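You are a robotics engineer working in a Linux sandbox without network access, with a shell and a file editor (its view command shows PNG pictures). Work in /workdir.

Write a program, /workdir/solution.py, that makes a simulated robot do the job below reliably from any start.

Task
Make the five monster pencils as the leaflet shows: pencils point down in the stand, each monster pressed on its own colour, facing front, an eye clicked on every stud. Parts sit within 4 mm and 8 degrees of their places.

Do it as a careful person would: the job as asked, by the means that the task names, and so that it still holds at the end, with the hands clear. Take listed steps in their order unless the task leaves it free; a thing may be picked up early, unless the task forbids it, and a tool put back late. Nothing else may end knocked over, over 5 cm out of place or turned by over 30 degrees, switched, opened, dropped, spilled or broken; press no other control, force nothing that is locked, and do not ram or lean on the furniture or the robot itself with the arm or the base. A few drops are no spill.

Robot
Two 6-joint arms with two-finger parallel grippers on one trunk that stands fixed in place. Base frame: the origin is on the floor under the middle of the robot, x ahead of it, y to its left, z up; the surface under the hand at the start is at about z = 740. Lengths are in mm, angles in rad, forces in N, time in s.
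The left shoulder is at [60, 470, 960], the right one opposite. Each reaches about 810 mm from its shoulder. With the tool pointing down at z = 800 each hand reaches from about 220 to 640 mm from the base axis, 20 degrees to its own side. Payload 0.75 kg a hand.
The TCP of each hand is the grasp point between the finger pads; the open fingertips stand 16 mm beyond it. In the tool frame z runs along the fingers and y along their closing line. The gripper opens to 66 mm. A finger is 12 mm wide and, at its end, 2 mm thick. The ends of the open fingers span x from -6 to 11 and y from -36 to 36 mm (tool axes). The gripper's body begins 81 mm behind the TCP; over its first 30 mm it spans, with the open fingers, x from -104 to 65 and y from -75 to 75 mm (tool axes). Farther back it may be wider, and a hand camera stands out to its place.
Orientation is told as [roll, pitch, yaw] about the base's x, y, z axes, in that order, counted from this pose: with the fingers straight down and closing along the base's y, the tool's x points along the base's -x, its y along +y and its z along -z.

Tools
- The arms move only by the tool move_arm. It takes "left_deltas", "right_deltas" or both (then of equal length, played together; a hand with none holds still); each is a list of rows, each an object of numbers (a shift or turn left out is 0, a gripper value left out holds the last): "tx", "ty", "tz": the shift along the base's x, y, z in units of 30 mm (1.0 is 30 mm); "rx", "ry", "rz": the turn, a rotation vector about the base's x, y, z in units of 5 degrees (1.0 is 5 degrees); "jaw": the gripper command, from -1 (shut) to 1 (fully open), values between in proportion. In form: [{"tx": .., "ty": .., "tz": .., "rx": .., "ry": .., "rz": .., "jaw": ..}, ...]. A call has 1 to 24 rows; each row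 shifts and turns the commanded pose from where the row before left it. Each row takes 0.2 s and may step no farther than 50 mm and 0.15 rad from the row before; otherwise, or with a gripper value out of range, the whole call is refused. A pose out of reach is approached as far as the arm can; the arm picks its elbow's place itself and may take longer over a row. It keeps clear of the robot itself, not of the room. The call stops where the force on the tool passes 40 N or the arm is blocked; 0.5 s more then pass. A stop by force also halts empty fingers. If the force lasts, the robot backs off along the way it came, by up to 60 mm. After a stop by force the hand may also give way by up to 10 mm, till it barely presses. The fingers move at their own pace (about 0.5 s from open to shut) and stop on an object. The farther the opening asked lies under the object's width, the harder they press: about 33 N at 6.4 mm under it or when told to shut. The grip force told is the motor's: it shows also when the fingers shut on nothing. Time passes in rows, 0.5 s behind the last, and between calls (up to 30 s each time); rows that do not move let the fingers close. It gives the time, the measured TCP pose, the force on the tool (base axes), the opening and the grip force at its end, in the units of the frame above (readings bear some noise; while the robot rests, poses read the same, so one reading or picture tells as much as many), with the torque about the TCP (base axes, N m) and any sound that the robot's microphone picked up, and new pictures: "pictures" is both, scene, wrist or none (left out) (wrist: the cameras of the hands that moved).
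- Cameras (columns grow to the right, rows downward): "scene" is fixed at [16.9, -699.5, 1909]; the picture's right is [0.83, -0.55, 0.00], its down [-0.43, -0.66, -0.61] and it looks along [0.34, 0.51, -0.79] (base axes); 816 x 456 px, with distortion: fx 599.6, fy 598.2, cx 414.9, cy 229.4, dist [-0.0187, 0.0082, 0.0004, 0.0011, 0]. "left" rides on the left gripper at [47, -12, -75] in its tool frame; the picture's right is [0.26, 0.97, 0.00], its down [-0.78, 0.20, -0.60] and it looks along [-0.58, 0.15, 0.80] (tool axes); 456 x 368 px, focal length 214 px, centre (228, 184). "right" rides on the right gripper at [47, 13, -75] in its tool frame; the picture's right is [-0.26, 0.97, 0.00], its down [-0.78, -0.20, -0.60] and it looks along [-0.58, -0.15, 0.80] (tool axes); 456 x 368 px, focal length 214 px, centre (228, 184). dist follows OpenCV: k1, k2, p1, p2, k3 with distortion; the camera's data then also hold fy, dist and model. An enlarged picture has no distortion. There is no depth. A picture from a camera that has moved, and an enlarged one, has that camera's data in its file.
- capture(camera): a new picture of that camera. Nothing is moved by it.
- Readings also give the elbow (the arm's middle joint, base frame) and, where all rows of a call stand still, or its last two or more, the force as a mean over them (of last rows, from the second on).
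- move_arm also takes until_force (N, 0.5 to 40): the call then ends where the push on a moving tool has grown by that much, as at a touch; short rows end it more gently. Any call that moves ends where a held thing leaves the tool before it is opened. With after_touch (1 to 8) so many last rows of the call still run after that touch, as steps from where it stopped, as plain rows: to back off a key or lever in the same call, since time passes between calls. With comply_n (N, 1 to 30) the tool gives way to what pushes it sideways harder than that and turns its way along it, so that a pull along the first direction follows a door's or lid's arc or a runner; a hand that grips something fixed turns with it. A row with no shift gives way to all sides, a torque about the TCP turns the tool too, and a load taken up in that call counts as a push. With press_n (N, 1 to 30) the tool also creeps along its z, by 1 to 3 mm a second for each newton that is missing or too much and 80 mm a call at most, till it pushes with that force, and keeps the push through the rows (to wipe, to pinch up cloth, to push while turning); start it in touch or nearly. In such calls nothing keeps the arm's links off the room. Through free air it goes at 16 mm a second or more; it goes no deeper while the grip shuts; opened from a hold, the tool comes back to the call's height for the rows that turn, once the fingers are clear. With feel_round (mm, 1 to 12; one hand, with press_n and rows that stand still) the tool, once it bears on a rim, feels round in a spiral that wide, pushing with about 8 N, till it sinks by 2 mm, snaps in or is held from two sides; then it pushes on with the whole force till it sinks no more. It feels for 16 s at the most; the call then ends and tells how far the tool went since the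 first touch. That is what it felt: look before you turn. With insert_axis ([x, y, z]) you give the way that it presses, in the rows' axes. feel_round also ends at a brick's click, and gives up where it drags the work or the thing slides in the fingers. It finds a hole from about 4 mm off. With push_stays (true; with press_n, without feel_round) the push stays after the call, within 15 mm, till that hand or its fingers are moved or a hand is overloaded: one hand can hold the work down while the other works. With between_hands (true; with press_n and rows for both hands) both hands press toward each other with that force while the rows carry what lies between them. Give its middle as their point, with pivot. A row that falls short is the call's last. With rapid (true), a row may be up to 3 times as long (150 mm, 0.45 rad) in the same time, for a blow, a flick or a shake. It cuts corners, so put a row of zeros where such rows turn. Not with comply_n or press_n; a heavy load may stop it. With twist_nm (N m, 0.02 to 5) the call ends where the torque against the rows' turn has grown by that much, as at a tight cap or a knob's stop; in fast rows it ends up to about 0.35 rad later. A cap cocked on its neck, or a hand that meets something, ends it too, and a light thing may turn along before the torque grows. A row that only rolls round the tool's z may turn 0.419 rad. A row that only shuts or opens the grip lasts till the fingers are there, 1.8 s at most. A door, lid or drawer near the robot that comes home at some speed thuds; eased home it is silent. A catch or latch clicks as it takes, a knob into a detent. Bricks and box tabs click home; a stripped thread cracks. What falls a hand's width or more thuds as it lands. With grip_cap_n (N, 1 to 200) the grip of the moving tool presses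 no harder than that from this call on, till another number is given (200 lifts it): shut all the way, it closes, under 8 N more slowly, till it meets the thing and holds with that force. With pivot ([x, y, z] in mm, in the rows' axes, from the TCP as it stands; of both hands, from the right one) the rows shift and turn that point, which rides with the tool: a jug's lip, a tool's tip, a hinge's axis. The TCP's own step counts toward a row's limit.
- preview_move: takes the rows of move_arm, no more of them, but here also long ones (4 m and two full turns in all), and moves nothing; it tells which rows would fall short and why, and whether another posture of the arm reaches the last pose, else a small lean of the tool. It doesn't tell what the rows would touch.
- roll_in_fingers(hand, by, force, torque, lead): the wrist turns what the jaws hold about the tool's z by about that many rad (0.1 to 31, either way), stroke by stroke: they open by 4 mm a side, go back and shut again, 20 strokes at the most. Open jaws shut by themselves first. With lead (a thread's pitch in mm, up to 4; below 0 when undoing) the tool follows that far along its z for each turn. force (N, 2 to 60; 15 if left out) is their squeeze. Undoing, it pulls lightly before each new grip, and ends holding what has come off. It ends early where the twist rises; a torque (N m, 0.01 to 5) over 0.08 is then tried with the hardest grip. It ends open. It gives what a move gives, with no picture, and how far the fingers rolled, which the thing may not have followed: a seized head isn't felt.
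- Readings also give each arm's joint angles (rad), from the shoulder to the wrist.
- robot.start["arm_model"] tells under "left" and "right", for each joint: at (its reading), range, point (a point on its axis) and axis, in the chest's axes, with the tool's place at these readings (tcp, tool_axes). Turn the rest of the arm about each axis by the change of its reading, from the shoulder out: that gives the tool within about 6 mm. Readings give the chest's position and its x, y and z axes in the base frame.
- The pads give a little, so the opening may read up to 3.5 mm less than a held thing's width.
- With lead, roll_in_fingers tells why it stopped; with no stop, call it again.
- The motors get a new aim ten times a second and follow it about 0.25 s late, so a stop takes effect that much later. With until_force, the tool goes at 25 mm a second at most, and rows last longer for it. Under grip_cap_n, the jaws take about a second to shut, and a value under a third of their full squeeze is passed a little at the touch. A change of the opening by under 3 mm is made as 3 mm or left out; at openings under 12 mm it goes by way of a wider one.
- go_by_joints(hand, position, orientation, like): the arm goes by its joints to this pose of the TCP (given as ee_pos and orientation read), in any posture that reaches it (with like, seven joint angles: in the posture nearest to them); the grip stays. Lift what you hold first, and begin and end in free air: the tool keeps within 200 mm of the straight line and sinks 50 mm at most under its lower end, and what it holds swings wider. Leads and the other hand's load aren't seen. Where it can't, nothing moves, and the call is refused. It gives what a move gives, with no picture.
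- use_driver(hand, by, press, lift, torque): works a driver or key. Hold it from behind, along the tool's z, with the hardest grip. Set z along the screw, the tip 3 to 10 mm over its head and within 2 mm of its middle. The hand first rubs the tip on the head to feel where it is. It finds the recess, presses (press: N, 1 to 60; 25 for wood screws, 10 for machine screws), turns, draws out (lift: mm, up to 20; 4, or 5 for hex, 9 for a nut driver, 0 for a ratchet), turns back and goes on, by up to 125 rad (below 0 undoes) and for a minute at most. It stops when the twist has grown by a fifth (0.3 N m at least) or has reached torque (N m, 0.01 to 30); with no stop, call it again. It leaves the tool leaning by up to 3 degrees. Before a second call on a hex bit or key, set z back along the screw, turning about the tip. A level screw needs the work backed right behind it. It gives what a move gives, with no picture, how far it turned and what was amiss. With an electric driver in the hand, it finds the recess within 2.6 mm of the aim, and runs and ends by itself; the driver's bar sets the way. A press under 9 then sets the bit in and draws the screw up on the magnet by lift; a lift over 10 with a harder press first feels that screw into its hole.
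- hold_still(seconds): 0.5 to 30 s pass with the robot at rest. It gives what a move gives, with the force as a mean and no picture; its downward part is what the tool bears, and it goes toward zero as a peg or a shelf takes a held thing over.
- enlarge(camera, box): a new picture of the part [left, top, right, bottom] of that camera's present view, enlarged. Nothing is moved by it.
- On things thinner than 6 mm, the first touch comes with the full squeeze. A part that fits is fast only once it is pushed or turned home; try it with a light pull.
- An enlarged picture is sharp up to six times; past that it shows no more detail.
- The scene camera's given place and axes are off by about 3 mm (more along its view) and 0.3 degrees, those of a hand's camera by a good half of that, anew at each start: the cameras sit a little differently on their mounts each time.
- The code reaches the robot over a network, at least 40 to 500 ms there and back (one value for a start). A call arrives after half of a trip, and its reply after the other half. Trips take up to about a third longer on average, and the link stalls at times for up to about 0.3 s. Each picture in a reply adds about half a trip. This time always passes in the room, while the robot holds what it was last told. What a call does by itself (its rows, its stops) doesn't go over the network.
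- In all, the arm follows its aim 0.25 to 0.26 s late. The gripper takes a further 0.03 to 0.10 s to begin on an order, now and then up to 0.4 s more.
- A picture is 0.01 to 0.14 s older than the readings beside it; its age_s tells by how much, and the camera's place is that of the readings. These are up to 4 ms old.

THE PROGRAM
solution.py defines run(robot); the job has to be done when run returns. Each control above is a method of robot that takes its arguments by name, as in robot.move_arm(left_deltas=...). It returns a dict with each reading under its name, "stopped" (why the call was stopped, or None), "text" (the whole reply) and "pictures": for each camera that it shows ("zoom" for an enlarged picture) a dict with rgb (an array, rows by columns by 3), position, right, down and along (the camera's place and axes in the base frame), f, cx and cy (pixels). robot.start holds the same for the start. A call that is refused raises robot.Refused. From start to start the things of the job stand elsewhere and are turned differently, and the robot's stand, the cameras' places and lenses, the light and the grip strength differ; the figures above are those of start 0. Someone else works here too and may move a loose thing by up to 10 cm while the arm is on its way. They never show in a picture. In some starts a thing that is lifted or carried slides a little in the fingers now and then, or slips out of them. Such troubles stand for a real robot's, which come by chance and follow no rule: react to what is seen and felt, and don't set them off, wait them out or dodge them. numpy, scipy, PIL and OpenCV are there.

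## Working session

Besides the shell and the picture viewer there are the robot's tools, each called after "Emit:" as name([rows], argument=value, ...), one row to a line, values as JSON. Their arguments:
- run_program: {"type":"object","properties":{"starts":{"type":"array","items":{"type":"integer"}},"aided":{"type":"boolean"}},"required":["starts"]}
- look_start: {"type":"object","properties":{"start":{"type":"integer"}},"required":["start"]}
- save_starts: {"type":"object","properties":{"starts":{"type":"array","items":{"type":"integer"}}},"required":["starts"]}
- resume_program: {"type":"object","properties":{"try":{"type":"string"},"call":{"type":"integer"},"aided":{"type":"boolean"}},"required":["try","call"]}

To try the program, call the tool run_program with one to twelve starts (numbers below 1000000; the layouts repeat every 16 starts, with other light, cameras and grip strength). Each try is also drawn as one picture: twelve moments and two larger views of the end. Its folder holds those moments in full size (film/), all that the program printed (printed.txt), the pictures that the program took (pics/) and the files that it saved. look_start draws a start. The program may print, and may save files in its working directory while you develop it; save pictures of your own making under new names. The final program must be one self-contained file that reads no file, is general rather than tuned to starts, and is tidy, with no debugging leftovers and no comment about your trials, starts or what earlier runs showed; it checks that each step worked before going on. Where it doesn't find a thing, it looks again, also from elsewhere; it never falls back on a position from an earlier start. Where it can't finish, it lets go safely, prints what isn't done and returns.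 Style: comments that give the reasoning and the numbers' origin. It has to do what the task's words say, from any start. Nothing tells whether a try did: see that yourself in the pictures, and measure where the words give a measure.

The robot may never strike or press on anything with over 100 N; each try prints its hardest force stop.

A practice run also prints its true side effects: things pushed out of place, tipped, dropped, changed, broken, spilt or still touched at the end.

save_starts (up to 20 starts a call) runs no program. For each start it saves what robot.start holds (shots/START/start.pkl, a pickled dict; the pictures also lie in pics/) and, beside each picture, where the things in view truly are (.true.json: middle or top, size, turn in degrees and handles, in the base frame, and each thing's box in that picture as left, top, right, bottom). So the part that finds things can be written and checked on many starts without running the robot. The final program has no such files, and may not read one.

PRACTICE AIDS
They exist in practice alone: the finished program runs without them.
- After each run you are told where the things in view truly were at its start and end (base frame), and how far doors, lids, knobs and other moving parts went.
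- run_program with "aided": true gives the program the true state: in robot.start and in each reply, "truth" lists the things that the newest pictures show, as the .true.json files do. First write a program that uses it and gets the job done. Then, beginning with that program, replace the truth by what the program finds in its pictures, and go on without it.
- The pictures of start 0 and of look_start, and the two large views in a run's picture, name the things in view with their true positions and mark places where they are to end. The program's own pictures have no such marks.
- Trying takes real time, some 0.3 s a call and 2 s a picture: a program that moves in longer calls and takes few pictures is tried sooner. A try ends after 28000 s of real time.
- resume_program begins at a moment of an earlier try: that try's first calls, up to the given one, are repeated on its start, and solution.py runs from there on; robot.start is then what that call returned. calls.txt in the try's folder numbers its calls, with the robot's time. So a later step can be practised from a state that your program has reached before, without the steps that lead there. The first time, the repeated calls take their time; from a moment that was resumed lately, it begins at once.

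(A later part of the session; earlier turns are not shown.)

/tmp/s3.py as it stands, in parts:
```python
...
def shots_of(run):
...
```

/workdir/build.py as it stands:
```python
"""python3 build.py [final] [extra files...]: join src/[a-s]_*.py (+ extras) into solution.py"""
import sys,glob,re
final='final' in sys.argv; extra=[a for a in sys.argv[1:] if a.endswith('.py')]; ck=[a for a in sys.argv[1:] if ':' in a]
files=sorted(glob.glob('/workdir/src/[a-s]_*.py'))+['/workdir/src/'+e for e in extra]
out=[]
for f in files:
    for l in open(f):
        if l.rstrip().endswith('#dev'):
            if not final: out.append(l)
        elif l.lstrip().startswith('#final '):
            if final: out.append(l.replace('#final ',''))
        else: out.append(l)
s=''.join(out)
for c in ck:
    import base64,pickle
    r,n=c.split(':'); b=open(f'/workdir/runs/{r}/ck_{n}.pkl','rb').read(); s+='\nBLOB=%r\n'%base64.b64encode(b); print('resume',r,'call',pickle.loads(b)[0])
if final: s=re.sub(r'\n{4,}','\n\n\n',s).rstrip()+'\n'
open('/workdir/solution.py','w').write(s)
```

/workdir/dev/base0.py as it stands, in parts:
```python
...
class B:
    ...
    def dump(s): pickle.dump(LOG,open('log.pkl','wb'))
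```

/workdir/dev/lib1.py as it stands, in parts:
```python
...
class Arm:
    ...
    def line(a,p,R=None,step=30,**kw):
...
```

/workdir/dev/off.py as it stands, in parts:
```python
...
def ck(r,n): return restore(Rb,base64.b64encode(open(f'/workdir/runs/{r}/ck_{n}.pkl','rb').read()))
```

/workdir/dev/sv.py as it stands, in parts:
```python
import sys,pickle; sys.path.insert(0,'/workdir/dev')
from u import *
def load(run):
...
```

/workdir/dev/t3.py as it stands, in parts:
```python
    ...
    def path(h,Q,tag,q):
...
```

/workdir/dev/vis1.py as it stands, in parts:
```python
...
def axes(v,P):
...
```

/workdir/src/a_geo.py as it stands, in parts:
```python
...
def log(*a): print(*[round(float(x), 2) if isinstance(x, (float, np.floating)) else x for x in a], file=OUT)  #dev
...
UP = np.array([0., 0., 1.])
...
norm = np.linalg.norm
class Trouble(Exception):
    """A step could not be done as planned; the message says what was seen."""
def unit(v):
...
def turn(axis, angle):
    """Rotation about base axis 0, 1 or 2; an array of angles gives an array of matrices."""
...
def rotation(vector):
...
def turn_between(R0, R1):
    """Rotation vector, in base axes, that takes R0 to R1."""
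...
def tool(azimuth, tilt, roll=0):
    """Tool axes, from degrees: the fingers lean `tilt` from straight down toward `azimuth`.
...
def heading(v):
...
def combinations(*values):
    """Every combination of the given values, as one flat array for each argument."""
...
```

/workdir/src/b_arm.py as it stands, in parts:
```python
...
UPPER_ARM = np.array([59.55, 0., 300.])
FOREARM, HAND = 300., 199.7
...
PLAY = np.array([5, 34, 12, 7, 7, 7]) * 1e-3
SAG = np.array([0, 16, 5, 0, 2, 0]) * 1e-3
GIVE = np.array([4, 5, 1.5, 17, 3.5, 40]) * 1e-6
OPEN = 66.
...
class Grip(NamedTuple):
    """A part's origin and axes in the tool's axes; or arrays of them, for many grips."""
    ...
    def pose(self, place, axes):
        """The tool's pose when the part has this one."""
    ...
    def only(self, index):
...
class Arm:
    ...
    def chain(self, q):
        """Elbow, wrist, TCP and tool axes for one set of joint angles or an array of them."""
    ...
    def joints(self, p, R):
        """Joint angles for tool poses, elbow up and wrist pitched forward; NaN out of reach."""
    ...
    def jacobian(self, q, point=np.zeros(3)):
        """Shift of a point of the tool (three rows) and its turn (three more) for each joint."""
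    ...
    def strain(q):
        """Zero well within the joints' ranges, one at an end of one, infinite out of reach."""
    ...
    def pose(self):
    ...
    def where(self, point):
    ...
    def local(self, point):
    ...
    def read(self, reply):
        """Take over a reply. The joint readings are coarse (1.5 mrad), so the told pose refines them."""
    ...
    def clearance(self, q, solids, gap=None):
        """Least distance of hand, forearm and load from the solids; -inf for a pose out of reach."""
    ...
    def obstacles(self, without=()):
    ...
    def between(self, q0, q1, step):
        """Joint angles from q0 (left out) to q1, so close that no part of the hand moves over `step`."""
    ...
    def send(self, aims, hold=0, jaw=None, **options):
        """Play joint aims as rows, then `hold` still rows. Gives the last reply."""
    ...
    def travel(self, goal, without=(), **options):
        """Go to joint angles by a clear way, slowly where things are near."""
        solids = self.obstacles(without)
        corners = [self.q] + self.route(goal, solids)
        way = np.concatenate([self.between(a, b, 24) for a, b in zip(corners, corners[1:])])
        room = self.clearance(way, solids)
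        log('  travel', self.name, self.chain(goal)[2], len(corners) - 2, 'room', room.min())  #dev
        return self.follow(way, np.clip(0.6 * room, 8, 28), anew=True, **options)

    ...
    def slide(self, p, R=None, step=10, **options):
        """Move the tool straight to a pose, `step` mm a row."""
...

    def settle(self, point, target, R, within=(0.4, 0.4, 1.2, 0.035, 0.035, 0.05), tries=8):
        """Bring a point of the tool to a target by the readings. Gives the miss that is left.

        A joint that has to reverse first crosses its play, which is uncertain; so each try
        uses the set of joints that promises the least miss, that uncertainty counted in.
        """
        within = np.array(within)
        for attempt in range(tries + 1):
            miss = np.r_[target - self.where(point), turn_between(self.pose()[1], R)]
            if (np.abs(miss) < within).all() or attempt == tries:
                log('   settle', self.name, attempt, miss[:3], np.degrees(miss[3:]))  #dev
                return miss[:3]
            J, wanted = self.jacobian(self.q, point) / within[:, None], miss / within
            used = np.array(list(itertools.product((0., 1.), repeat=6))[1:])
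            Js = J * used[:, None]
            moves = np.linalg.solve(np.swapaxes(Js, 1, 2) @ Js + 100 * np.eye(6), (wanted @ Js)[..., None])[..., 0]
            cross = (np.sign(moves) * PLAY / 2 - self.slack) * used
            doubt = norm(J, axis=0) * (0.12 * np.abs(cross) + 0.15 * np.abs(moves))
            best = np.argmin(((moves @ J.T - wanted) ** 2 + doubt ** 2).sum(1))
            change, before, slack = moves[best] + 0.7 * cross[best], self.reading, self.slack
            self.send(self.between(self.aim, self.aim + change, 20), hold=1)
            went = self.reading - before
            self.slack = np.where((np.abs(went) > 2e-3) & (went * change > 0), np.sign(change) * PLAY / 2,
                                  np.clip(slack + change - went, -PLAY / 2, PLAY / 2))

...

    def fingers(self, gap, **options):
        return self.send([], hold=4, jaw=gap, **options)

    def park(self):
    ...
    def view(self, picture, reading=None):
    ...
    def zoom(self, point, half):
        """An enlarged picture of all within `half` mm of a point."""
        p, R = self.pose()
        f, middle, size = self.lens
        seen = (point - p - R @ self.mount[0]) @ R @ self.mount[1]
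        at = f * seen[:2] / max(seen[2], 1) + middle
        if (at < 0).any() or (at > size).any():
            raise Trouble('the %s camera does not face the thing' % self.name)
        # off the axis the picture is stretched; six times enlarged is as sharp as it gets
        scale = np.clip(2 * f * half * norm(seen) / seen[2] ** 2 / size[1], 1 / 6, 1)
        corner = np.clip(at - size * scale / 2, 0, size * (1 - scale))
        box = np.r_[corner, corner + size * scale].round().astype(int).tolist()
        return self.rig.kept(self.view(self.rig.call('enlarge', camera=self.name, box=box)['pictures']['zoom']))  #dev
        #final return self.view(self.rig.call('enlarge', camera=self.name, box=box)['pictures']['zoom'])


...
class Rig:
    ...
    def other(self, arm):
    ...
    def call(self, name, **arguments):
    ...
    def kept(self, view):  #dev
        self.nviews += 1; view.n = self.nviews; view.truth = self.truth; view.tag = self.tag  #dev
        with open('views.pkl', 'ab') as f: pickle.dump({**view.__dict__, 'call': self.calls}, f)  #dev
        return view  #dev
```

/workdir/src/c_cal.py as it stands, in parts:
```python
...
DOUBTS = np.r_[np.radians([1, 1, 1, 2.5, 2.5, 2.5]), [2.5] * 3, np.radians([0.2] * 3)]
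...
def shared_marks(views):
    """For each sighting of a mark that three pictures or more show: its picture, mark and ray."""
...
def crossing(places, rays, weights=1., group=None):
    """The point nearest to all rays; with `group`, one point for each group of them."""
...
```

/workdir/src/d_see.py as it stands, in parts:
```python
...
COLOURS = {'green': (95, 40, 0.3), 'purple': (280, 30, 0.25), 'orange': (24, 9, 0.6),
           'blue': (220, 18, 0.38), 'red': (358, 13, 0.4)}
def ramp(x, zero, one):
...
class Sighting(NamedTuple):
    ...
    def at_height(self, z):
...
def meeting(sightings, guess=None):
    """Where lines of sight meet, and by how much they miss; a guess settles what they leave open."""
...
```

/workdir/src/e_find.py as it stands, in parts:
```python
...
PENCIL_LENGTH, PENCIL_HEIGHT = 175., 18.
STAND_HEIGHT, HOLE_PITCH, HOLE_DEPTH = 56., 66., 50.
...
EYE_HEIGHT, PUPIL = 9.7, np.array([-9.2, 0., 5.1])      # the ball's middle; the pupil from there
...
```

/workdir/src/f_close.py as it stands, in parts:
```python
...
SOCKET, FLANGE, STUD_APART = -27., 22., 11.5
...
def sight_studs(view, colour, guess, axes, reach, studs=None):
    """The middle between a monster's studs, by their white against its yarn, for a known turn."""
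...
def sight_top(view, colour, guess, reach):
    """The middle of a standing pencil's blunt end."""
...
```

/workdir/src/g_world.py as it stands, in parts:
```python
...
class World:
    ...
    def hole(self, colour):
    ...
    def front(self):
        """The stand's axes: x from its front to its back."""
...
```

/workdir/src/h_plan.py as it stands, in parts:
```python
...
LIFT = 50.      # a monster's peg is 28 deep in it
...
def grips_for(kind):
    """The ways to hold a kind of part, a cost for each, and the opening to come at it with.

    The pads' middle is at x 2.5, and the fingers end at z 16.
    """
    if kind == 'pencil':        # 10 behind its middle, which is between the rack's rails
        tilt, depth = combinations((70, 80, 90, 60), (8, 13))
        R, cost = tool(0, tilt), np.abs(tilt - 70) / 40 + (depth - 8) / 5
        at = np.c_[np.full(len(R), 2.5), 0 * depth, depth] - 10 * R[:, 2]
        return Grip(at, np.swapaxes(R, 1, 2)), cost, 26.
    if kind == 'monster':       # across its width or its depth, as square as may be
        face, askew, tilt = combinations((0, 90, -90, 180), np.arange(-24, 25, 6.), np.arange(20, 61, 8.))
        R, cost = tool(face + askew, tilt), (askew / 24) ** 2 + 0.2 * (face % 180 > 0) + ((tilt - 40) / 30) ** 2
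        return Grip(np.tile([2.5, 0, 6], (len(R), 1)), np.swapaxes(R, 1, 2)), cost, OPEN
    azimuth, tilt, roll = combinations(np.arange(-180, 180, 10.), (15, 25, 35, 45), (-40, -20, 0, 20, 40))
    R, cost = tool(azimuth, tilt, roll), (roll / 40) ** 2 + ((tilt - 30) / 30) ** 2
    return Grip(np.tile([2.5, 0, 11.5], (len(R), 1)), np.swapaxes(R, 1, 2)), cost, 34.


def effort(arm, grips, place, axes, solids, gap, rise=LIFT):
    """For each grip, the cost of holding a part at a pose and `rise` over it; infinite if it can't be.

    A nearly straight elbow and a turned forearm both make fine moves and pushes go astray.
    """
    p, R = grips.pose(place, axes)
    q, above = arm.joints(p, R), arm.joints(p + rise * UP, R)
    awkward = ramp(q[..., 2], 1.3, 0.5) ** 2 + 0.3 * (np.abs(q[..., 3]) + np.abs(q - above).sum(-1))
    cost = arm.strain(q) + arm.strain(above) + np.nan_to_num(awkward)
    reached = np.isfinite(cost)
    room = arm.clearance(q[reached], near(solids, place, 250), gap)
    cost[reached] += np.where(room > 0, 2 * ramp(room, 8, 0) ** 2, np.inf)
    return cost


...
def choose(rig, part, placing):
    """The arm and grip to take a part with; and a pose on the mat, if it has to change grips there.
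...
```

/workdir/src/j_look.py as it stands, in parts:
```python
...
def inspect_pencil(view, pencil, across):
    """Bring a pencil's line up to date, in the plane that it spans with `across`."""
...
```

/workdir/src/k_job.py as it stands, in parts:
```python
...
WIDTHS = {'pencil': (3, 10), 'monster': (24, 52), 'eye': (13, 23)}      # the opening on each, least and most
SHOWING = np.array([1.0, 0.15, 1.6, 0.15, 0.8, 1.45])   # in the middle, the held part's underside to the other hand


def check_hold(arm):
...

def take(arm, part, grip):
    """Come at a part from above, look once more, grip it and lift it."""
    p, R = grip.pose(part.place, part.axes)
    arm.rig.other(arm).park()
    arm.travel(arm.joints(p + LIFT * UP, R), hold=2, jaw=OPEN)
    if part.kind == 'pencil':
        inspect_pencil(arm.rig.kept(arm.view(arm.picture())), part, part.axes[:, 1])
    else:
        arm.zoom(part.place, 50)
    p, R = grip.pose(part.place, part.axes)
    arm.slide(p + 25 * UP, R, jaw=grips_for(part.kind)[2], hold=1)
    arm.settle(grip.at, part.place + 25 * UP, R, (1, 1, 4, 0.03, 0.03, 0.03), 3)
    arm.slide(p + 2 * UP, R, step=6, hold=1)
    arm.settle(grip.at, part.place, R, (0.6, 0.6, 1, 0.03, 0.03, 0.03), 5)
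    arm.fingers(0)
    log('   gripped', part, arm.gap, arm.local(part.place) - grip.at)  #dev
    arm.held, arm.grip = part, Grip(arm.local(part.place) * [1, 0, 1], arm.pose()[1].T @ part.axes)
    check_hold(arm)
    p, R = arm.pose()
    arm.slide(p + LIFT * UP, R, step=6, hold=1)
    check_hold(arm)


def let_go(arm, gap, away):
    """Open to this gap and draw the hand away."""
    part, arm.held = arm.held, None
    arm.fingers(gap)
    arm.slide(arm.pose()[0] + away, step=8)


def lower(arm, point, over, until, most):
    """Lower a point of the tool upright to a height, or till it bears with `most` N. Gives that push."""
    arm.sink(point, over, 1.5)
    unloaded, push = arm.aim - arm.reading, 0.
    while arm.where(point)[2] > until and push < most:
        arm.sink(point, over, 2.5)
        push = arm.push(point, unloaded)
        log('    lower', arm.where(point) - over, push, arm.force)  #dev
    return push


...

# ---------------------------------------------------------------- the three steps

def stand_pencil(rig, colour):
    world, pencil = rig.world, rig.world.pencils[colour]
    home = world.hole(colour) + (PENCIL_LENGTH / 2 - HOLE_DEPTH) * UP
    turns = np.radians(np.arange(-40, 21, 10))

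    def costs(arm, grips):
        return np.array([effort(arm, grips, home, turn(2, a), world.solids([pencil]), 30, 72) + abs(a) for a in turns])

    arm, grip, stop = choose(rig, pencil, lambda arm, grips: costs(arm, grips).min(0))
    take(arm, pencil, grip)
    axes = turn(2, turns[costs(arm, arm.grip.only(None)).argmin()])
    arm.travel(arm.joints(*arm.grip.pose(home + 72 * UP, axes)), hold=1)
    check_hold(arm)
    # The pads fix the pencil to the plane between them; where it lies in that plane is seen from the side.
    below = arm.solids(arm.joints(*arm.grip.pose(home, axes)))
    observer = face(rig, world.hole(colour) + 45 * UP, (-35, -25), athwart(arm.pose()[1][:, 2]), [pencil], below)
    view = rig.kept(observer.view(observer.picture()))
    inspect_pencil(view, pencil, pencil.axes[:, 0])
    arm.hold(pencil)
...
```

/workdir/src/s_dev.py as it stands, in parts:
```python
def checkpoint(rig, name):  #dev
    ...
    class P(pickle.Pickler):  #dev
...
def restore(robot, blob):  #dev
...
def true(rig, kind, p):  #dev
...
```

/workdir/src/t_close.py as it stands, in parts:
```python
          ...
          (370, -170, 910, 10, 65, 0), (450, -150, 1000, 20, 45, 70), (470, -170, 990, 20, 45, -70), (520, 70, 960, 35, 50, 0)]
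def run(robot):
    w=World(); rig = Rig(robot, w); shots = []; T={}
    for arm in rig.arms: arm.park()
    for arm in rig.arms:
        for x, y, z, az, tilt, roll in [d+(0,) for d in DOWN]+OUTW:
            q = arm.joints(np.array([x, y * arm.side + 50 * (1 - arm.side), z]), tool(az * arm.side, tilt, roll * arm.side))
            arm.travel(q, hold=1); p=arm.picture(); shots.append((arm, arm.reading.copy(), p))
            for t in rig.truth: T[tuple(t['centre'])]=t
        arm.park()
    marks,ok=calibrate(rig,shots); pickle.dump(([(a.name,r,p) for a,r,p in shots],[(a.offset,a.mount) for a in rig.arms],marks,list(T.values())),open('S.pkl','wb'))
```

```bash
cd /workdir; cat > /tmp/s5.py <<'E'
exec(open('/tmp/s3.py').read().split('if __name__')[0])
import os
def data(run):
    f=f'/tmp/marks_{run}.pkl'
    rig,shots,V=shots_of(run)
    if not os.path.exists(f): pickle.dump(shared_marks(V),open(f,'wb'))
    return rig,shots,pickle.load(open(f,'rb'))
GROUPS=dict(base=[4,4,4],tilt=[.005,.005],flex=[.01]*5,link=[2,2,2,2],ecc=[.005]*12,lens=[.01,.01],axes=[.005]*5,gain=[.01]*6)
def chain2(arm,q,P):
    g=lambda k: P.get(k,np.zeros(len(GROUPS[k])))
    e,w,p,R=arm.chain(q); s=arm.side
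    com=w+100*R[...,2]; J=[]
    waist=turn(2,s*q[...,0]); ay=waist[...,1]; fa=unit(w-e); a5=(waist@turn(1,q[...,1]+q[...,2])@turn(2,s*q[...,3]))[...,1]
    tq=lambda ax,r: (ax*np.cross(r,-UP)).sum(-1)
    T=np.stack([0*q[...,0],tq(ay,(com+w+e)/3-arm.shoulder)/300,tq(ay,(com+w)/2-e)/300,s*tq(fa,com-w)/100,tq(a5,com-w)/100,s*tq(R[...,2],R[...,0])],-1)
    q=q+T*np.r_[0,g('flex')]+np.sin(q)*g('ecc')[:6]+np.cos(q)*g('ecc')[6:]+q*g('gain')
    L=g('link'); A=g('axes')
    waist=turn(0,g('tilt')[0])@turn(1,g('tilt')[1])@turn(2,s*q[...,0])@turn(0,A[0])
    up=waist@turn(1,q[...,1]); e=arm.shoulder+g('base')+up@(UPPER_ARM+[0,L[3],L[0]])
    fo=up@turn(2,A[1])@turn(1,q[...,2])@turn(0,A[2]); w=e+(FOREARM+L[1])*fo[...,2]
    R=fo@turn(2,s*q[...,3])@turn(0,A[3])@turn(1,q[...,4])@turn(0,A[4])@turn(2,s*q[...,5])
    return w+(HAND+L[2])*R[...,2],R
def fit(rig,shots,M,groups,x0=None,trust0=None):
    picture,mark,seen=M; D=np.r_[(DOUBTS,*[GROUPS[g] for g in groups])]; n=len(D); side=np.array([s[0].name=='right' for s in shots]); Q=np.array([s[1] for s in shots])
    def model(x,k):
        x=x.reshape(2,n)[k]*D; P={}; i=12
        for g in groups: P[g]=x[i:i+len(GROUPS[g])]; i+=len(GROUPS[g])
        return x,P
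    def cams(x,k,Q):
        arm=rig.arms[k]; y,P=model(x,k); p,R=chain2(arm,Q+y[:6],P); return p+R@(arm.told_mount[0]+y[6:9]),R@rotation(y[9:12])@arm.told_mount[1],p,R
    def misses(x,weights):
        pl,ax=np.zeros((len(Q),3)),np.zeros((len(Q),3,3)); s=seen.copy()
        for k in (0,1):
            pl[side==k],ax[side==k]=cams(x,k,Q[side==k])[:2]; P=model(x,k)[1]
            if 'lens' in P:
                i=side[picture]==k; fl=s[i,:2]/s[i,2:]; fl=fl*(1+P['lens'][0]+P['lens'][1]*(fl**2).sum(1,keepdims=True)); s[i]=unit(np.c_[fl,np.ones(i.sum())])
        rays=(ax[picture]@s[...,None])[...,0]; marks=crossing(pl[picture],rays,weights,mark); t=marks[mark]-pl[picture]
        return 214*(unit(t)-rays),norm(t,axis=1),marks
    x=np.zeros((2,n))
    for k,a in enumerate(rig.arms): x[k,:12]=np.r_[a.offset,a.mount[0]-a.told_mount[0],turn_between(a.told_mount[1],a.mount[1])]/DOUBTS
    x=x.ravel(); weights=np.ones(len(mark))
    for scale in (6,3,1.5,1,.7,.5,.5,.5):
        miss,far,marks=misses(x,weights); trust=1/(1+(norm(miss,axis=1)/scale)**2)**2+1e-6; weights=trust*(400/np.maximum(far,100))**2
        if scale>.8: continue
        miss=misses(x,weights)[0]; root=np.sqrt(trust)[:,None]/(0.5*scale)
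        J=np.stack([((misses(x+st,weights)[0]-miss)*root).ravel() for st in 1e-3*np.eye(2*n)],1)/1e-3
        x-=np.linalg.solve(J.T@J+np.eye(2*n),J.T@(miss*root).ravel()+x)
    m=norm(misses(x,weights)[0],axis=1); cost=(4*m*m/.25/(1+m*m/.25)).sum()
    return cost,x.reshape(2,n)*D,lambda k,Q:cams(x,k,Q)
if __name__=='__main__':
  for run in ('026_start15','026_start5','026_start2','026_start9'):
    rig,shots,M=data(run); c0=fit(rig,shots,M,[])[0]; print(run,round(c0))
    for g in GROUPS:
        c,x,_=fit(rig,shots,M,[g]); print('  ',g,round(c0-c),x[:,12:].ravel()*(1 if g in('base','link') else 1000))
E
time python3 /tmp/s5.py
```

```text
026_start15 4627
   base 28 [-0.4  2.4 -0.1  0.4 -2.4  0.1]
   tilt 14 [ 3.7 -3.   2.8  3. ]
   flex 37 [ 0.9 -3.1 -1.  -0.7  1.7  1.   0.1 -0.8  0.7  0.3]
   link 48 [-1.7 -0.7  0.6  0.5 -2.2 -1.7 -0.3  0.4]
   ecc 126 [ 1.4  0.2 -3.5  0.3  3.2  1.9  2.9  5.9  1.9 -1.4  1.4  1.3  1.3 -1.1 -1.3  1.2 -2.2  0.3  5.5  0.9  1.6  0.7  0.4 -0.5]
   lens 6 [-1.7 -0.7  0.2 -1.4]
   axes 32 [ 0.7  1.6 -0.   0.5 -0.1 -0.6  0.1 -0.2 -0.4 -0. ]
   gain 53 [ 0.3  0.7  0.9 -0.1  0.3  0.8 -1.8 -0.5 -0.4  1.2 -1.1  0.7]
026_start5 4978
   base 62 [ 1.  -1.4 -3.8 -1.   1.4  3.8]
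   tilt 127 [ 6.4  3.4 -1.3 -3.4]
   flex 167 [ 1.6  0.7  3.   1.9  1.5 -0.2 -8.2 -0.8 -0.5  2.7]
   link 113 [ 1.3  1.5  1.3  0.2 -0.7 -0.5  0.3  2.3]
   ecc 326 [-2.2  0.4  7.4  0.7 -3.   1.4  0.2 -6.7 -4.  -0.4 -0.9 -0.1 -1.  -1.8 -0.1  0.8 -5.5 -0.9  8.6  1.8  1.7  0.8 -1.5  0.2]
   lens 3 [-2.3 -0.7  2.1  1.1]
   axes 189 [ 1.  -1.3  2.9 -0.5 -1.2 -3.6  0.5 -4.9  3.  -3.8]
   gain 243 [-3.1 -0.5 -0.6  0.1 -1.6 -0.2 -9.7 -5.9 -4.4  0.8 -1.9 -1.4]
026_start2 6175
   base 81 [ 0.4 -1.   3.  -0.4  1.  -3. ]
   tilt 99 [-2.8 -3.8 -3.6  3.7]
   flex 94 [ 0.5 -1.8 -1.8 -1.7  1.7 -0.1  0.4  1.6  1.2  0.9]
   link 36 [ 0.5  1.  -0.1  0.3  0.1  1.4 -0.4 -1.8]
   ecc 199 [ 5.1  1.8 -2.6 -0.6  1.4  1.6  3.2  5.   0.7 -1.   0.4  1.7 -0.8 -1.2  5.  -0.  -5.7  1.1  0.5 -4.4 -0.3  0.9 -0.6 -0.1]
   lens 13 [-1.3 -0.2  1.  -1.8]
   axes 121 [ 0.7  1.6 -1.7  1.6  0.   0.8 -0.1 -0.   1.4 -1.3]
   gain 89 [ 3.6  3.3  2.1 -0.5  1.1 -0.   2.4  2.5  2.   0.1 -1.8  0.5]
026_start9 5997
   base 159 [-1.7  0.  -5.4  1.7 -0.   5.4]
   tilt 355 [ 7.4  5.3 -5.1 -5.3]
   flex 327 [ 1.9  3.1  4.4  1.8 -0.9  1.5 -5.2 -1.1 -0.1  3.8]
   link 120 [-1.8 -2.8 -1.6 -0.1  0.5 -0.9 -0.   4.3]
   ecc 388 [-5.7 -4.4  7.6  0.1 -1.7 -0.3  0.8 -5.9  1.3  0.2  1.  -0.5  8.3  3.6 -0.5  1.5 -0.2  1.3  9.   1.1 -1.4 -1.6 -0.6  1.8]
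   lens 11 [1.1 2.2 0.1 1. ]
   axes 263 [ 1.2 -3.9  2.6 -1.5  1.2 -2.  -1.  -2.9  0.3 -2.6]
   gain 246 [-6.6 -5.4 -5.7 -0.2 -1.6 -0.4 -5.4 -0.6 -1.1  1.3  0.6 -0.7]
real	1m19.868s
user	2m9.717s
sys	0m5.243s
```

```bash
cd /workdir; ls runs/026_start5; grep -n -A14 "== purple" runs/026_start5/o.txt | cut -c1-220; sed -n 112,125p runs/026_start5/calls.txt | cut -c1-260; echo; grep -n -A22 "== white" runs/026_start2/o.txt | sed -n 1,24p | cut -c1-200; grep -h gripped runs/026_*/o.txt
```

```text
calls.txt
ck_survey.pkl
film
film.png
o.txt
over.pkl
pics
printed.txt
solution.py
views.pkl
76:== purple monster
77-  face right [ 602.  -154.   809.5] 0.52
78-  travel right [ 603.8 -158.4  857.2] 1 room 13.65
79-  face right [ 602.  -154.   787.5] 0.52
80-  travel right [ 572.9 -161.7  824.8] 0 room 17.87
81-   monster [ 611.4 -155.6  786.1] -0.52 scores 0.58 0.42 0.39 miss 0.2
82-([616.0, -155.0, 792.0], 1.0, 0)
83-  choose purple monster right az -6.0 tilt 36.0 slant 0.0 cost -2.0 -2.0 None
84-  travel right [ 609.9 -155.5  842.4] 1 room 19.86
85-   settle right 2 [ 0.  -1.   0.5] [ 0.   0.1 -0. ]
86-   settle right 5 [-1.   0.3 -0.3] [0.3 0.4 0.3]
87-   gripped purple monster 43.8 [ 0.7 -0.  -0.5]
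88-  travel right [ 317.8  -28.8 1030.1] 0 room -2.33
89-    >> 147 stopped in row 18 (right hand): the force on the tool passed its limit at 40 N (the readings are from after the stop); the commanded pose is now the measured one
90-TROUBLE the right arm was stopped: stopped in row 18 (right hand): the force on the tool passed its limit at 40 N (the readings are from after the stop); the commanded pose is now the measured one
112 316.9 s enlarge
113 322.3 s move_arm
114 326.9 s move_arm
115 332.4 s move_arm
116 334.4 s move_arm
117 337.0 s move_arm
118 337.9 s move_arm
119 338.9 s move_arm
120 339.9 s move_arm
121 340.9 s move_arm
122 341.9 s move_arm
123 343.5 s move_arm
124 346.9 s move_arm
125 347.0 s enlarge

133:== white eye
134-  face right [386.2 -79.  756.7] 0.37
135-  travel right [394.5 -85.4 802.6] 1 room 16.23
136-   eye [384.3 -74.4 756.7] 23.66 scores 1.13 0.66 9.12
137-([380.0, -71.0, 758.0], 25.0, 0)
138-  choose white eye left az -100.0 tilt 25.0 slant 0.0 cost 0.85 0.85 None
139-  travel right [ 308.1 -406.6 1049.2] 1 room 13.44
140-  travel left [383.7 -71.9 818.2] 1 room 21.45
141-   settle left 0 [0.6 0.8 0.9] [0.1 0.1 0.5]
142-   settle left 1 [ 0.3 -0.1  0.1] [ 0.2 -0.2 -0.1]
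143-   gripped white eye 14.8 [-0.6  0.1 -0.4]
144-  travel left [ 317.8   28.8 1030.1] 0 room 29.58
145-  face right [ 317.1   16.  1020.9] 0.74
146-  travel right [ 329.8  -24.8 1001.2] 0 room 28.57
147-  face right [ 317.1   16.  1020.9] 0.48
148-  travel right [306.5  30.5 965.1] 0 room 22.92
149-SHOW 28 [314.93517827190675, 17.527922278047882, 1022.0119201894192] [[-0.5697, -0.804, 0.1702], [0.6571, -0.3213, 0.6819], [-0.4936, 0.5003, 0.7114]] 14.4
150-  travel right [ 308.1 -406.6 1049.2] 1 room 37.05
151-  travel left [358.6 229.9 817.5] 0 room 38.85
152-    lower [-0.9  1.1 -4.8] 0.1 [1.2 0.3 3.4]
153-    lower [-2.   1.5 -7.3] 0.16 [ 1.4 -1.2  3.2]
154-    lower [ -2.6   1.9 -10.2] -0.34 [1.  1.7 3.5]
155-    lower [ -1.2   1.  -10.4] 2.72 [0.5 1.6 8.7]
--
   gripped orange monster 32.1 [-0.6  1.4  0.3]
   gripped blue monster 37.8 [-0.3  0.3  0.8]
   gripped purple monster 31.3 [-0.6  0.  -1. ]
   gripped orange monster 32.0 [-1.  -0.1 -0.2]
   gripped blue monster 38.5 [ 0.1 -0.4 -0.2]
   gripped white eye 17.3 [ 0.2  0.3 -1.5]
   gripped white eye 19.1 [-0.8 -0.2 -0.3]
   gripped white eye 17.6 [ 0.9 -1.5 -1.1]
   gripped red monster 31.5 [0.  1.2 0.8]
   gripped green monster 37.2 [-0.4  0.4 -0.7]
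   gripped purple monster 31.5 [ 0.  -0.2  0. ]
   gripped white eye 14.8 [-0.6  0.1 -0.4]
   gripped white eye 17.1 [ 0.2 -0.2 -0.9]
   gripped white eye 17.5 [ 1.1  0.  -1.1]
   gripped green monster 37.8 [-0.7  0.6 -1.1]
   gripped purple monster 43.8 [ 0.7 -0.  -0.5]
   gripped red monster 30.2 [-1.1  0.1 -0.2]
   gripped green monster 42.8 [-0.5  0.5  0.2]
   gripped purple monster 31.3 [-0.8 -0.3 -1. ]
   gripped white eye 18.7 [ 0.6  1.  -1.4]
   gripped white eye 17.3 [-0.5 -0.8  0.1]
   gripped white eye 17.6 [-0.4 -0.1 -0.5]
```

```bash
cd /workdir; python3 - <<'E'
import re
def sub(f,a,b,cnt=1):
    s=open(f).read(); assert a in s,(f,a[:50]); open(f,'w').write(s.replace(a,b,cnt))
f='src/b_arm.py'
s=open(f).read()
i=s.index('    def settle('); j=s.index('    def fingers(')
s=s[:i]+'''    def nudge(self, point, target, R, within, sink=0.):
        """One correction of a point of the tool toward a target, by the readings.

        A joint that has to reverse first crosses its play, which is uncertain; so this uses the
        set of joints that promises the least miss, in units of `within`, that doubt counted in.
        With `sink`, the shoulder lowers the aim by so much while the others keep the line.
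        """
        J, within = self.jacobian(self.q, point), np.array(within)
        miss = np.r_[target - self.where(point), turn_between(self.pose()[1], R)]
        used, drive = np.array(list(itertools.product((0., 1.), repeat=6))), np.zeros(6)
        if sink:
            drive[1] = sink / -J[2, 1]
            used, miss, within[2] = used[used[:, 1] == 0], miss - J @ drive, np.inf
            drive[1] += 0.8 * (np.sign(sink) * PLAY[1] / 2 - self.slack[1])
        J, miss = J / within[:, None], miss / within
        Js = J * used[:, None]
        moves = np.linalg.solve(np.swapaxes(Js, 1, 2) @ Js + 100 * np.eye(6), (miss @ Js)[..., None])[..., 0]
        cross = (np.sign(moves) * PLAY / 2 - self.slack) * used
        doubt = norm(J, axis=0) * (0.12 * np.abs(cross) + 0.15 * np.abs(moves))
        best = np.argmin(((moves @ J.T - miss) ** 2 + doubt ** 2).sum(1))
        change, before, slack = drive + moves[best] + 0.7 * cross[best], self.reading, self.slack
        reply = self.send(self.between(self.aim, self.aim + change, 20), hold=1)
        went = self.reading - before
        self.slack = np.where((np.abs(went) > 2e-3) & (went * change > 0), np.sign(change) * PLAY / 2,
                              np.clip(slack + change - went, -PLAY / 2, PLAY / 2))
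        return reply

    def settle(self, point, target, R, within, tries):
        """Correct till the miss (three shifts, three turns) is within bounds, or the tries are used up."""
        for attempt in range(tries + 1):
            miss = np.r_[target - self.where(point), turn_between(self.pose()[1], R)]
            if (np.abs(miss) < within).all() or attempt == tries:
                log('   settle', self.name, attempt, miss[:3], np.degrees(miss[3:]))  #dev
                return
            self.nudge(point, target, R, within)

    def push(self, point, unloaded):
        """The push downward at a point of the tool, from how much more than `unloaded` the shoulder lags."""
        return (self.aim - self.reading - unloaded)[1] / (GIVE[1] * -self.jacobian(self.q, point)[2, 1])

    def relax(self):
        """Aim at where the arm is, so that it pushes no more and stays when it lets go."""
        self.send(self.between(self.aim, self.reading - SAG, 20), hold=1)
        self.slack = np.clip(self.aim - self.reading + SAG, -PLAY / 2, PLAY / 2)

'''+s[j:]
open(f,'w').write(s)
sub(f,'''        solids = self.obstacles(without)
        corners =''','''        if np.isnan(goal).any():
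            raise Trouble('the %s arm cannot reach its goal' % self.name)
        solids = self.obstacles(without)
        corners =''')
sub(f,'''        return self.rig.kept(self.view(self.rig.call('enlarge', camera=self.name, box=box)['pictures']['zoom']))  #dev
''','''        pic = self.rig.call('enlarge', camera=self.name, box=box)['pictures']['zoom']; _, _, p, R = self.chain(self.reading); creep = pic['position'] - p - R @ self.told_mount[0]  #dev
        if norm(creep) > 0.3: log('    creep', creep)  #dev
        return self.rig.kept(self.view(pic))  #dev
''')
sub(f,'''view.tag = self.tag  #dev''','''view.tag = self.tag; view.hands = [(a.pose(), a.gap) for a in self.arms]  #dev''')

f='src/j_look.py'
open(f,'a').write('''def sight_twice(arm, p, R, guess, sight, reach):
    """Find a point with an arm's own camera: from 60 beside a pose, then from it. The arm stays there.

    The arms' errors, up to 7 mm between them, hardly change over so short a way. So what is
    measured like this at taking and again at placing fits together within a millimetre.
    """
    across = unit(np.cross(UP, guess - p - R @ arm.mount[0]))
    beside = arm.joints(p + np.outer([60, -60, 45, -45], across) + 8 * UP, R)
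    cost = arm.strain(beside) + [0, 0, 0.5, 0.5] + 9 * ramp(arm.clearance(beside, arm.obstacles()), 14, 4)
    sightings = []
    for q in beside[cost.argmin()], arm.joints(p, R):
        arm.travel(q, hold=2)
        sightings.append(sight(arm.zoom(guess, reach + 20), guess, reach))
        guess = sightings[-1].at_height(guess[2])
    point, miss = meeting(sightings)
    log('   twice', point, 'dz', point[2] - guess[2], 'miss', miss, 'scores', *[s.score for s in sightings])  #dev
    if miss > 1 or abs(point[2] - guess[2]) > 7 or min(s.score for s in sightings) < 0.25:
        raise Trouble('the thing at %s is not as expected' % guess.round())
    return point


''')

f='src/h_plan.py'
s=open(f).read()
i=s.index("    azimuth, tilt, roll = combinations(np.arange(-180, 180, 10.), (15, 25"); j=s.index('def effort(')
s=s[:i]+'''    azimuth, tilt, roll = combinations(np.arange(-180, 180, 10.), (15, 25, 35, 45, 55), (-30, -15, 0, 15, 30))
    R, cost = tool(azimuth, tilt, roll), (roll / 40) ** 2 + ((tilt - 30) / 30) ** 2
    free = np.abs(R[:, :, 1] @ PUPIL) < 5.5     # of the pupil, whose 3 of radius would stand out of the ball
    return Grip(np.tile([2.5, 0, 12.5], (free.sum(), 1)), np.swapaxes(R[free], 1, 2)), cost[free], 34.


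'''+s[j:]
s=s.replace("np.arange(20, 61, 8.))","np.arange(28, 53, 6.))")
s=s.replace("def effort(arm, grips, place, axes, solids, gap, rise=LIFT):","def effort(arm, grips, place, axes, solids, gap, rise=LIFT, tight=0.):")
s=s.replace("np.where(room > 0, 2 * ramp(room, 8, 0) ** 2, np.inf)","np.where(room > -tight, 2 * ramp(room, 8, 0) ** 2 + np.maximum(-room, 0), np.inf)")
open(f,'w').write(s)

f='src/k_job.py'
s=open(f).read()
i=s.index('def take('); j=s.index('# ---------------------------------------------------------------- the three steps')
s=s[:i]+'''def take(arm, part, grip):
    """Come at a part from above, measure it with this hand's camera, grip it and lift it."""
    p, R = grip.pose(part.place, part.axes)
    arm.rig.other(arm).park()
    if arm.gap < OPEN - 4:
        arm.fingers(OPEN)
    if part.kind == 'pencil':
        arm.travel(arm.joints(p + LIFT * UP, R), hold=2)
        inspect_pencil(arm.rig.kept(arm.view(arm.picture())), part, part.axes[:, 1])  #dev
        #final inspect_pencil(arm.view(arm.picture()), part, part.axes[:, 1])
    elif part.kind == 'monster':
        part.place = sight_twice(arm, p + LIFT * UP, R, part.place + FLANGE * UP,
                                 lambda view, guess, reach: sight_studs(view, part.colour, guess, part.axes, reach), 12) - FLANGE * UP
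    else:
        part.place = sight_twice(arm, p + 36 * UP, R, part.place, sight_ball, 12)
    p, R = grip.pose(part.place, part.axes)
    arm.slide(p + 25 * UP, R, jaw=grips_for(part.kind)[2], hold=1)
    arm.settle(grip.at, part.place + 25 * UP, R, (1.5, 1.5, 5, 0.04, 0.04, 0.04), 2)
    arm.slide(p + 2 * UP, R, step=6, hold=1)
    arm.settle(grip.at, part.place, R, (0.6, 0.6, 1, 0.03, 0.03, 0.03), 5)
    if part.kind != 'pencil': arm.zoom(part.place, 30)  #dev
    was = arm.local(part.place)  #dev
    arm.fingers(0)
    log('   gripped', part, arm.gap, was - grip.at, arm.local(part.place) - grip.at, gap_to_truth(arm.rig, part))  #dev
    arm.held, arm.grip = part, Grip(arm.local(part.place) * [1, 0, 1], arm.pose()[1].T @ part.axes)
    check_hold(arm)
    start, R = part.place, arm.pose()[1]
    if part.kind == 'monster':      # it jams on its peg unless it is drawn off upright
        for _ in range(7):
            if part.place[2] < start[2] + 26:
                arm.nudge(arm.grip.at, start, R, (0.6, 0.6, 1, 0.012, 0.012, 0.05), -7)
                log('    lift', part.place - start, np.degrees(turn_between(R, arm.pose()[1])), arm.force)  #dev
    arm.slide(start + LIFT * UP - R @ arm.grip.at, R, step=8, hold=1)
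    check_hold(arm)
    if part.kind != 'pencil': arm.zoom(part.place, 30); log('   lifted', part.place - start, gap_to_truth(arm.rig, part))  #dev


def let_go(arm, gap, away):
    """Open to this gap and draw the hand away."""
    arm.held = None
    arm.fingers(gap)
    arm.slide(arm.pose()[0] + away, step=8)


def lower(arm, point, target, R, step, most, unloaded=None):
    """Lower a point of the tool upright to a target, till it bears with `most` N, or till a click.

    Gives the shoulder's lag without load, and whether a click was heard.
    """
    for _ in range(30):
        reply = arm.nudge(point, target, R, (0.4, 0.4, 1, 0.03, 0.03, 0.05), step)
        unloaded = arm.aim - arm.reading if unloaded is None else unloaded
        log('    lower', arm.where(point) - target, np.degrees(turn_between(R, arm.pose()[1])), arm.push(point, unloaded), arm.force)  #dev
        if 'click' in reply['text'] or arm.where(point)[2] < target[2] or arm.push(point, unloaded) > most:
            break
    return unloaded, 'click' in reply['text']


def put_down(arm, place, axes):
    """Set the held part down on the mat and let go of it."""
    p, R = arm.grip.pose(place, axes)
    arm.rig.other(arm).park()
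    arm.travel(arm.joints(p + LIFT * UP, R), hold=1)
    check_hold(arm)
    arm.slide(p + 9 * UP, R, step=8, hold=1)
    lower(arm, arm.grip.at, arm.held.place - 16 * UP, R, 3, 2.5)
    let_go(arm, min(arm.gap + 14, OPEN), (LIFT + 10) * UP)


def fetch(rig, part, placing):
    """Get a part into a hand that can place it, by way of the mat if need be. Gives the arm."""
    for _ in range(3):
        if part.kind != 'pencil':
            (inspect_eye if part.kind == 'eye' else inspect_monster)(rig, part)
        arm, grip, stop = choose(rig, part, placing)
        take(arm, part, grip)
        if stop is None:
            return arm
        put_down(arm, *stop)
    raise Trouble('no hand can bring the %s to its place' % part)


'''+s[j:]
s=s.replace("SHOWING = np.array([1.0, 0.15, 1.6, 0.15, 0.8, 1.45])   # in the middle, the held part's underside to the other hand\n","")
s=s.replace('''    arm, grip, stop = choose(rig, pencil, lambda arm, grips: costs(arm, grips).min(0))
    take(arm, pencil, grip)
''','''    arm = fetch(rig, pencil, lambda arm, grips: costs(arm, grips).min(0))
''')
s+='''def press_monster(rig, colour):
    world, monster, pencil = rig.world, rig.world.monsters[colour], rig.world.pencils[colour]
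    top = world.hole(colour) + (PENCIL_LENGTH - HOLE_DEPTH) * UP
    turns = np.radians(np.arange(-50, 51, 10))
    solids = world.solids([monster, pencil])

    def costs(arm, grips):
        each = np.array([effort(arm, grips, top, world.front() @ turn(2, a), solids, OPEN, 66) for a in turns])
        return each + (turns ** 2 + 0.5 * (turns != 0))[:, None] + 0.3 * np.minimum(each[turns == 0], 5)

    arm = fetch(rig, monster, lambda arm, grips: costs(arm, grips).min(0))
    angle = turns[costs(arm, arm.grip.only(None)).argmin()]
    p, R = arm.grip.pose(top + (30 - SOCKET) * UP, world.front() @ turn(2, angle))
    log('   yaw', np.degrees(angle))  #dev
    socket = arm.grip.at + SOCKET * arm.grip.axes[:, 2]
    for attempt in range(3):
        top = sight_twice(arm, p, R, top, lambda view, guess, reach: sight_top(view, colour, guess, reach), 12)
        check_hold(arm)
        arm.zoom(monster.place, 30); log('   hover', top - world.hole(colour), gap_to_truth(rig, monster), true(rig, 'pencil', pencil.place))  #dev
        arm.slide(top + 8 * UP - R @ socket, R, step=6, hold=1)
        arm.settle(socket, top + 6 * UP, R, (0.5, 0.5, 2, 0.025, 0.025, 0.05), 6)
        unloaded, _ = lower(arm, socket, top - 8 * UP, R, 2.5, 4)
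        if arm.where(socket)[2] < top[2] - 5:
            break
        log('   BLOCKED')  #dev
        arm.relax()
        arm.slide(p, R, step=6)
    else:
        raise Trouble('the %s does not go onto its pencil' % monster)
    top = np.r_[(top[:2] + world.hole(colour)[:2]) / 2, top[2]]
    _, clicked = lower(arm, socket, top - 45 * UP, R, 5, 24, unloaded)
    log('   CLICK' if clicked else '   NO CLICK', arm.where(socket) - top)  #dev
    arm.relax()
    log('   relaxed', arm.where(socket) - top, arm.force)  #dev
    let_go(arm, OPEN, 55 * UP)
    monster.placed = True
    arm.zoom(monster.place, 40); log('   left', monster.place, np.degrees(heading(monster.axes[:, 0])), true(rig, 'monster', monster.place))  #dev


'''
open(f,'w').write(s)
open('src/s_dev.py','a').write('''def gap_to_truth(rig, part):  #dev
    t = true(rig, part.kind, part.place)  #dev
    return t and norm(part.place - t[0]) < 30 and ('T', part.place - t[0], round(np.degrees(heading(part.axes[:, 0])) - t[1]), t[2])  #dev
''')
open('src/t_4.py','w').write('''def run(robot):
    rig = restore(robot, BLOB)
    for colour in ('red', 'blue', 'orange'):
        rig.tag = colour; log('==', colour)
        press_monster(rig, colour)
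    checkpoint(rig, 'three')
''')
E
python3 build.py t_4.py 023_start7:pencils; cat > /tmp/c.py <<'E'
exec(open('/workdir/dev/off.py').read())
rig=ck('023_start7','pencils'); w=rig.world
for colour in COLOURS:
    top = w.hole(colour) + 125 * UP; turns = np.radians(np.arange(-50, 51, 10)); m=w.monsters[colour]; solids=w.solids([m,w.pencils[colour]])
    def costs(arm, grips):
        each = np.array([effort(arm, grips, top, w.front() @ turn(2, a), solids, OPEN, 66) for a in turns])
        return each + (turns ** 2 + 0.5 * (turns != 0))[:, None] + 0.3 * np.minimum(each[turns == 0], 5)
    t=time.time(); choose(rig,m,lambda a,g:costs(a,g).min(0)); print(time.time()-t)
E
python3 /tmp/c.py
```

```text
resume 023_start7 call 214
  choose green monster right az 72.0 tilt 52.0 slant 0.0 cost 2.96 2.96 None
0.15403246879577637
  choose purple monster right az 78.0 tilt 40.0 slant 0.0 cost 1.99 1.99 None
0.15163874626159668
  choose orange monster right az 90.0 tilt 40.0 slant 0.0 cost 1.12 1.12 None
0.14074325561523438
  choose blue monster right az 90.0 tilt 34.0 slant 0.0 cost 0.99 0.99 None
0.18560028076171875
  choose red monster right az 90.0 tilt 28.0 slant 0.0 cost 1.05 1.05 None
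0.20152568817138672
```

Emit:
resume_program(try="023_start7", call=214, aided=true)

```text
start 7: the program crashed; ended at 736 s after 54 calls; force stops 1, the hardest at 40 N; side effects: mp monster red is still touched; picture: runs/027_start7/film.png
truly, at the start (base frame, mm): class pencil middle [407.0, 347.0, 767.0], turned -90.0 degrees; class pencil middle [407.0, 233.0, 767.0], turned -90.0 degrees; class pencil middle [407.0, 385.0, 767.0], turned -90.0 degrees; class pencil middle [407.0, 309.0, 767.0], turned -90.0 degrees; class pencil middle [407.0, 271.0, 767.0], turned -90.0 degrees; knitted monster middle [430.0, -242.0, 792.0], turned -81.0 degrees; snap-on eye middle [332.0, -108.0, 758.0], turned 106.0 degrees; knitted monster middle [515.0, -205.0, 792.0], turned -90.0 degrees; snap-on eye middle [332.0, -172.0, 758.0], turned -107.0 degrees; snap-on eye middle [332.0, -223.0, 758.0], turned -126.0 degrees; knitted monster middle [430.0, -317.0, 792.0], turned -93.0 degrees; snap-on eye middle [336.0, -296.0, 758.0], turned -109.0 degrees; snap-on eye middle [277.0, -145.0, 758.0], turned -126.0 degrees; knitted monster middle [515.0, -355.0, 792.0], turned -104.0 degrees; snap-on eye middle [277.0, -199.0, 758.0], turned -50.0 degrees; knitted monster middle [515.0, -280.0, 792.0], turned -85.0 degrees
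truly, at the end (base frame, mm): class pencil middle [425.0, 151.0, 842.0], turned -90.0 degrees; class pencil middle [423.0, 87.0, 842.0], turned -90.0 degrees; class pencil middle [422.0, 20.0, 842.0], turned -90.0 degrees; class pencil middle [426.0, -44.0, 842.0], turned -121.0 degrees; class pencil middle [426.0, -110.0, 842.0], turned -109.0 degrees; knitted monster middle [430.0, -242.0, 792.0], turned -81.0 degrees; snap-on eye middle [332.0, -108.0, 758.0], turned 105.0 degrees; knitted monster middle [515.0, -205.0, 792.0], turned -90.0 degrees; snap-on eye middle [332.0, -172.0, 758.0], turned -107.0 degrees; snap-on eye middle [332.0, -223.0, 758.0], turned -126.0 degrees; knitted monster middle [430.0, -317.0, 792.0], turned -94.0 degrees; snap-on eye middle [336.0, -296.0, 758.0], turned -109.0 degrees; snap-on eye middle [277.0, -145.0, 758.0], turned -126.0 degrees; knitted monster middle [514.0, -355.0, 792.0], turned -104.0 degrees; snap-on eye middle [277.0, -199.0, 758.0], turned -50.0 degrees; knitted monster middle [428.0, -109.0, 929.0], turned -89.0 degrees
Traceback (most recent call last):
  File "solution.py", line 1504, in run
    press_monster(rig, colour)
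    ~~~~~~~~~~~~~^^^^^^^^^^^^^
  File "solution.py", line 1461, in press_monster
    _, clicked = lower(arm, socket, top - 45 * UP, R, 5, 24, unloaded)
                 ~~~~~^^^^^^^^^^^^^^^^^^^^^^^^^^^^^^^^^^^^^^^^^^^^^^^^
  File "solution.py", line 1366, in lower
    reply = arm.nudge(point, target, R, (0.4, 0.4, 1, 0.03, 0.03, 0.05), step)
  File "solution.py", line 393, in nudge
    reply = self.send(self.between(self.aim, self.aim + change, 20), hold=1)
  File "solution.py", line 327, in send
    raise Trouble('the %s arm was stopped: %s' % (self.name, reply['stopped']))
<run_path>.Trouble: the right arm was stopped: stopped in row 2 (right hand): the force on the tool passed its limit at 40 N (the readings are from after the stop); the commanded pose is now the measured one
```

```bash
cd /workdir; cut -c1-190 runs/027_start7/o.txt; python3 dev/sv.py 027_start7 3 0.9
```

```text
== red
  face right [ 506. -274.  812.] 0.52
  travel left [ 308.1  406.6 1049.2] 1 room 12.44
  travel right [ 522.4 -274.7  872.9] 0 room 39.7
  face right [ 506. -274.  790.] 0.71
  travel right [ 484.2 -263.6  848.3] 1 room 19.7
   monster [ 517.4 -276.4  790.4] 5.98 scores 0.52 0.49 0.31 miss 0.56
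  choose red monster right az 90.0 tilt 28.0 slant 0.0 cost 1.03 1.03 None
  travel right [ 457.5 -274.6  854.8] 1 room 23.88
  travel right [ 517.5 -277.   846.8] 1 room 24.9
    creep [ 0.  -0.5  0.1]
   twice [ 516.5 -276.7  812.5] dz 0.16 miss 0.16 scores 0.56 0.64
   settle right 0 [-0.2  0.6 -0.2] [-0.1  0.  -0.5]
   settle right 1 [-0.  -0.3  0.1] [0.  0.4 0.4]
   gripped red monster 30.0 [ 0.2  0.1 -0.2] [-0.3 -0.1 -1.1] ('T', array([ 1.5,  3.3, -1.5]), 1, 1)
    lift [-0.3 -0.  -0. ] [-0.   0.4 -0.8] [11.1  2.3 -5.1]
    lift [-0.9 -0.2  3. ] [ 0.   0.1 -0.6] [15.5  3.4 -5.7]
    lift [-0.6 -0.   8.6] [ 0.1  0.  -1.2] [ 9.6  1.6 -5.2]
    lift [-0.6 -0.1 14.5] [ 0.1 -0.3 -1.5] [ 9.4  1.4 -5. ]
    lift [-0.5 -0.2 20.2] [ 0.  -0.1 -2.5] [11.1  1.8 -4.8]
    lift [-0.3 -0.2 25.6] [ 0.1 -0.2 -3.4] [10.3  2.  -4.7]
    lift [ 0.4 -0.2 32.8] [ 0.1 -0.8 -3.5] [ 8.   2.1 -5.1]
    creep [ 0.4 -0.2  0.2]
   lifted [-0.   0.4 50.9] ('T', array([ 1.5,  3.7, -1.6]), 1, 1)
   yaw 0.0
  travel right [ 364.7 -100.   998.3] 1 room 29.72
    creep [ 0.  -0.1  0.3]
  travel right [ 424.  -109.4  990.3] 0 room 31.95
    creep [ 0.3 -0.3 -0.1]
   twice [ 429.7 -108.6  921.7] dz -6.32 miss 0.27 scores 0.74 0.6
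    creep [ 0.3 -0.3  0. ]
   hover [  5.7   0.4 118.7] ('T', array([ 0.2,  3.3, -1.9]), 1, 1) ([427.0, -111.0, 842.0], -20.0, 2)
   settle right 2 [-0.4  0.3 -0.1] [ 0.  -0.2 -0.5]
    lower [-0.1  0.3 11.3] [-0.   0.6  0.4] 0.0 [0.5 0.4 2.3]
    lower [0.5 0.8 8.3] [0.  0.5 0.5] 0.02 [-0.6  1.   2.5]
    lower [-0.4  0.4  4.5] [-0.2  0.9  0.8] -0.74 [-4.2 -2.2 -0.3]
    lower [-0.8 -0.3  3. ] [-0.4  0.6  1.5] 1.14 [1.9 1.4 3.2]
    lower [-0.6 -0.7 -1.1] [-0.6  0.9  1.5] -0.01 [-3.4 -2.2  1.2]
    lower [ 1.1  0.3 31.8] [-0.5  1.4  1.2] 1.35 [1.2 0.3 3.1]
    lower [ 0.3 -0.1 25.7] [-0.8  1.8  1.6] 0.77 [-2.7 -2.9  1.4]
    lower [-0.6  0.9 24.4] [-0.6  1.8  2.8] 3.06 [-6.5 -2.9  3. ]
    lower [ 0.5  1.  24.4] [-0.3  1.7  2.9] 6.25 [-6.2 -4.2  8.9]
    >> 263 heard: snap
    lower [ 1.2  1.5 23.2] [-0.3  1.7  2.7] 8.74 [-0.6 -0.5 12.8]
    lower [ 1.5  1.8 23. ] [-0.2  1.7  2.5] 12.44 [-6.7 -4.2 14.1]
    lower [ 2.   1.8 23. ] [-0.1  1.7  2.5] 16.13 [ 0.8  0.3 23. ]
    lower [ 2.2  1.8 22.9] [-0.   1.7  2.3] 20.08 [ 0.1  0.6 24.6]
    lower [ 2.   1.7 22.8] [-0.   1.8  2.4] 23.78 [ 5.3  4.3 32.2]
    >> 268 stopped in row 2 (right hand): the force on the tool passed its limit at 40 N (the readings are from after the stop); the commanded pose is now the measured one
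```

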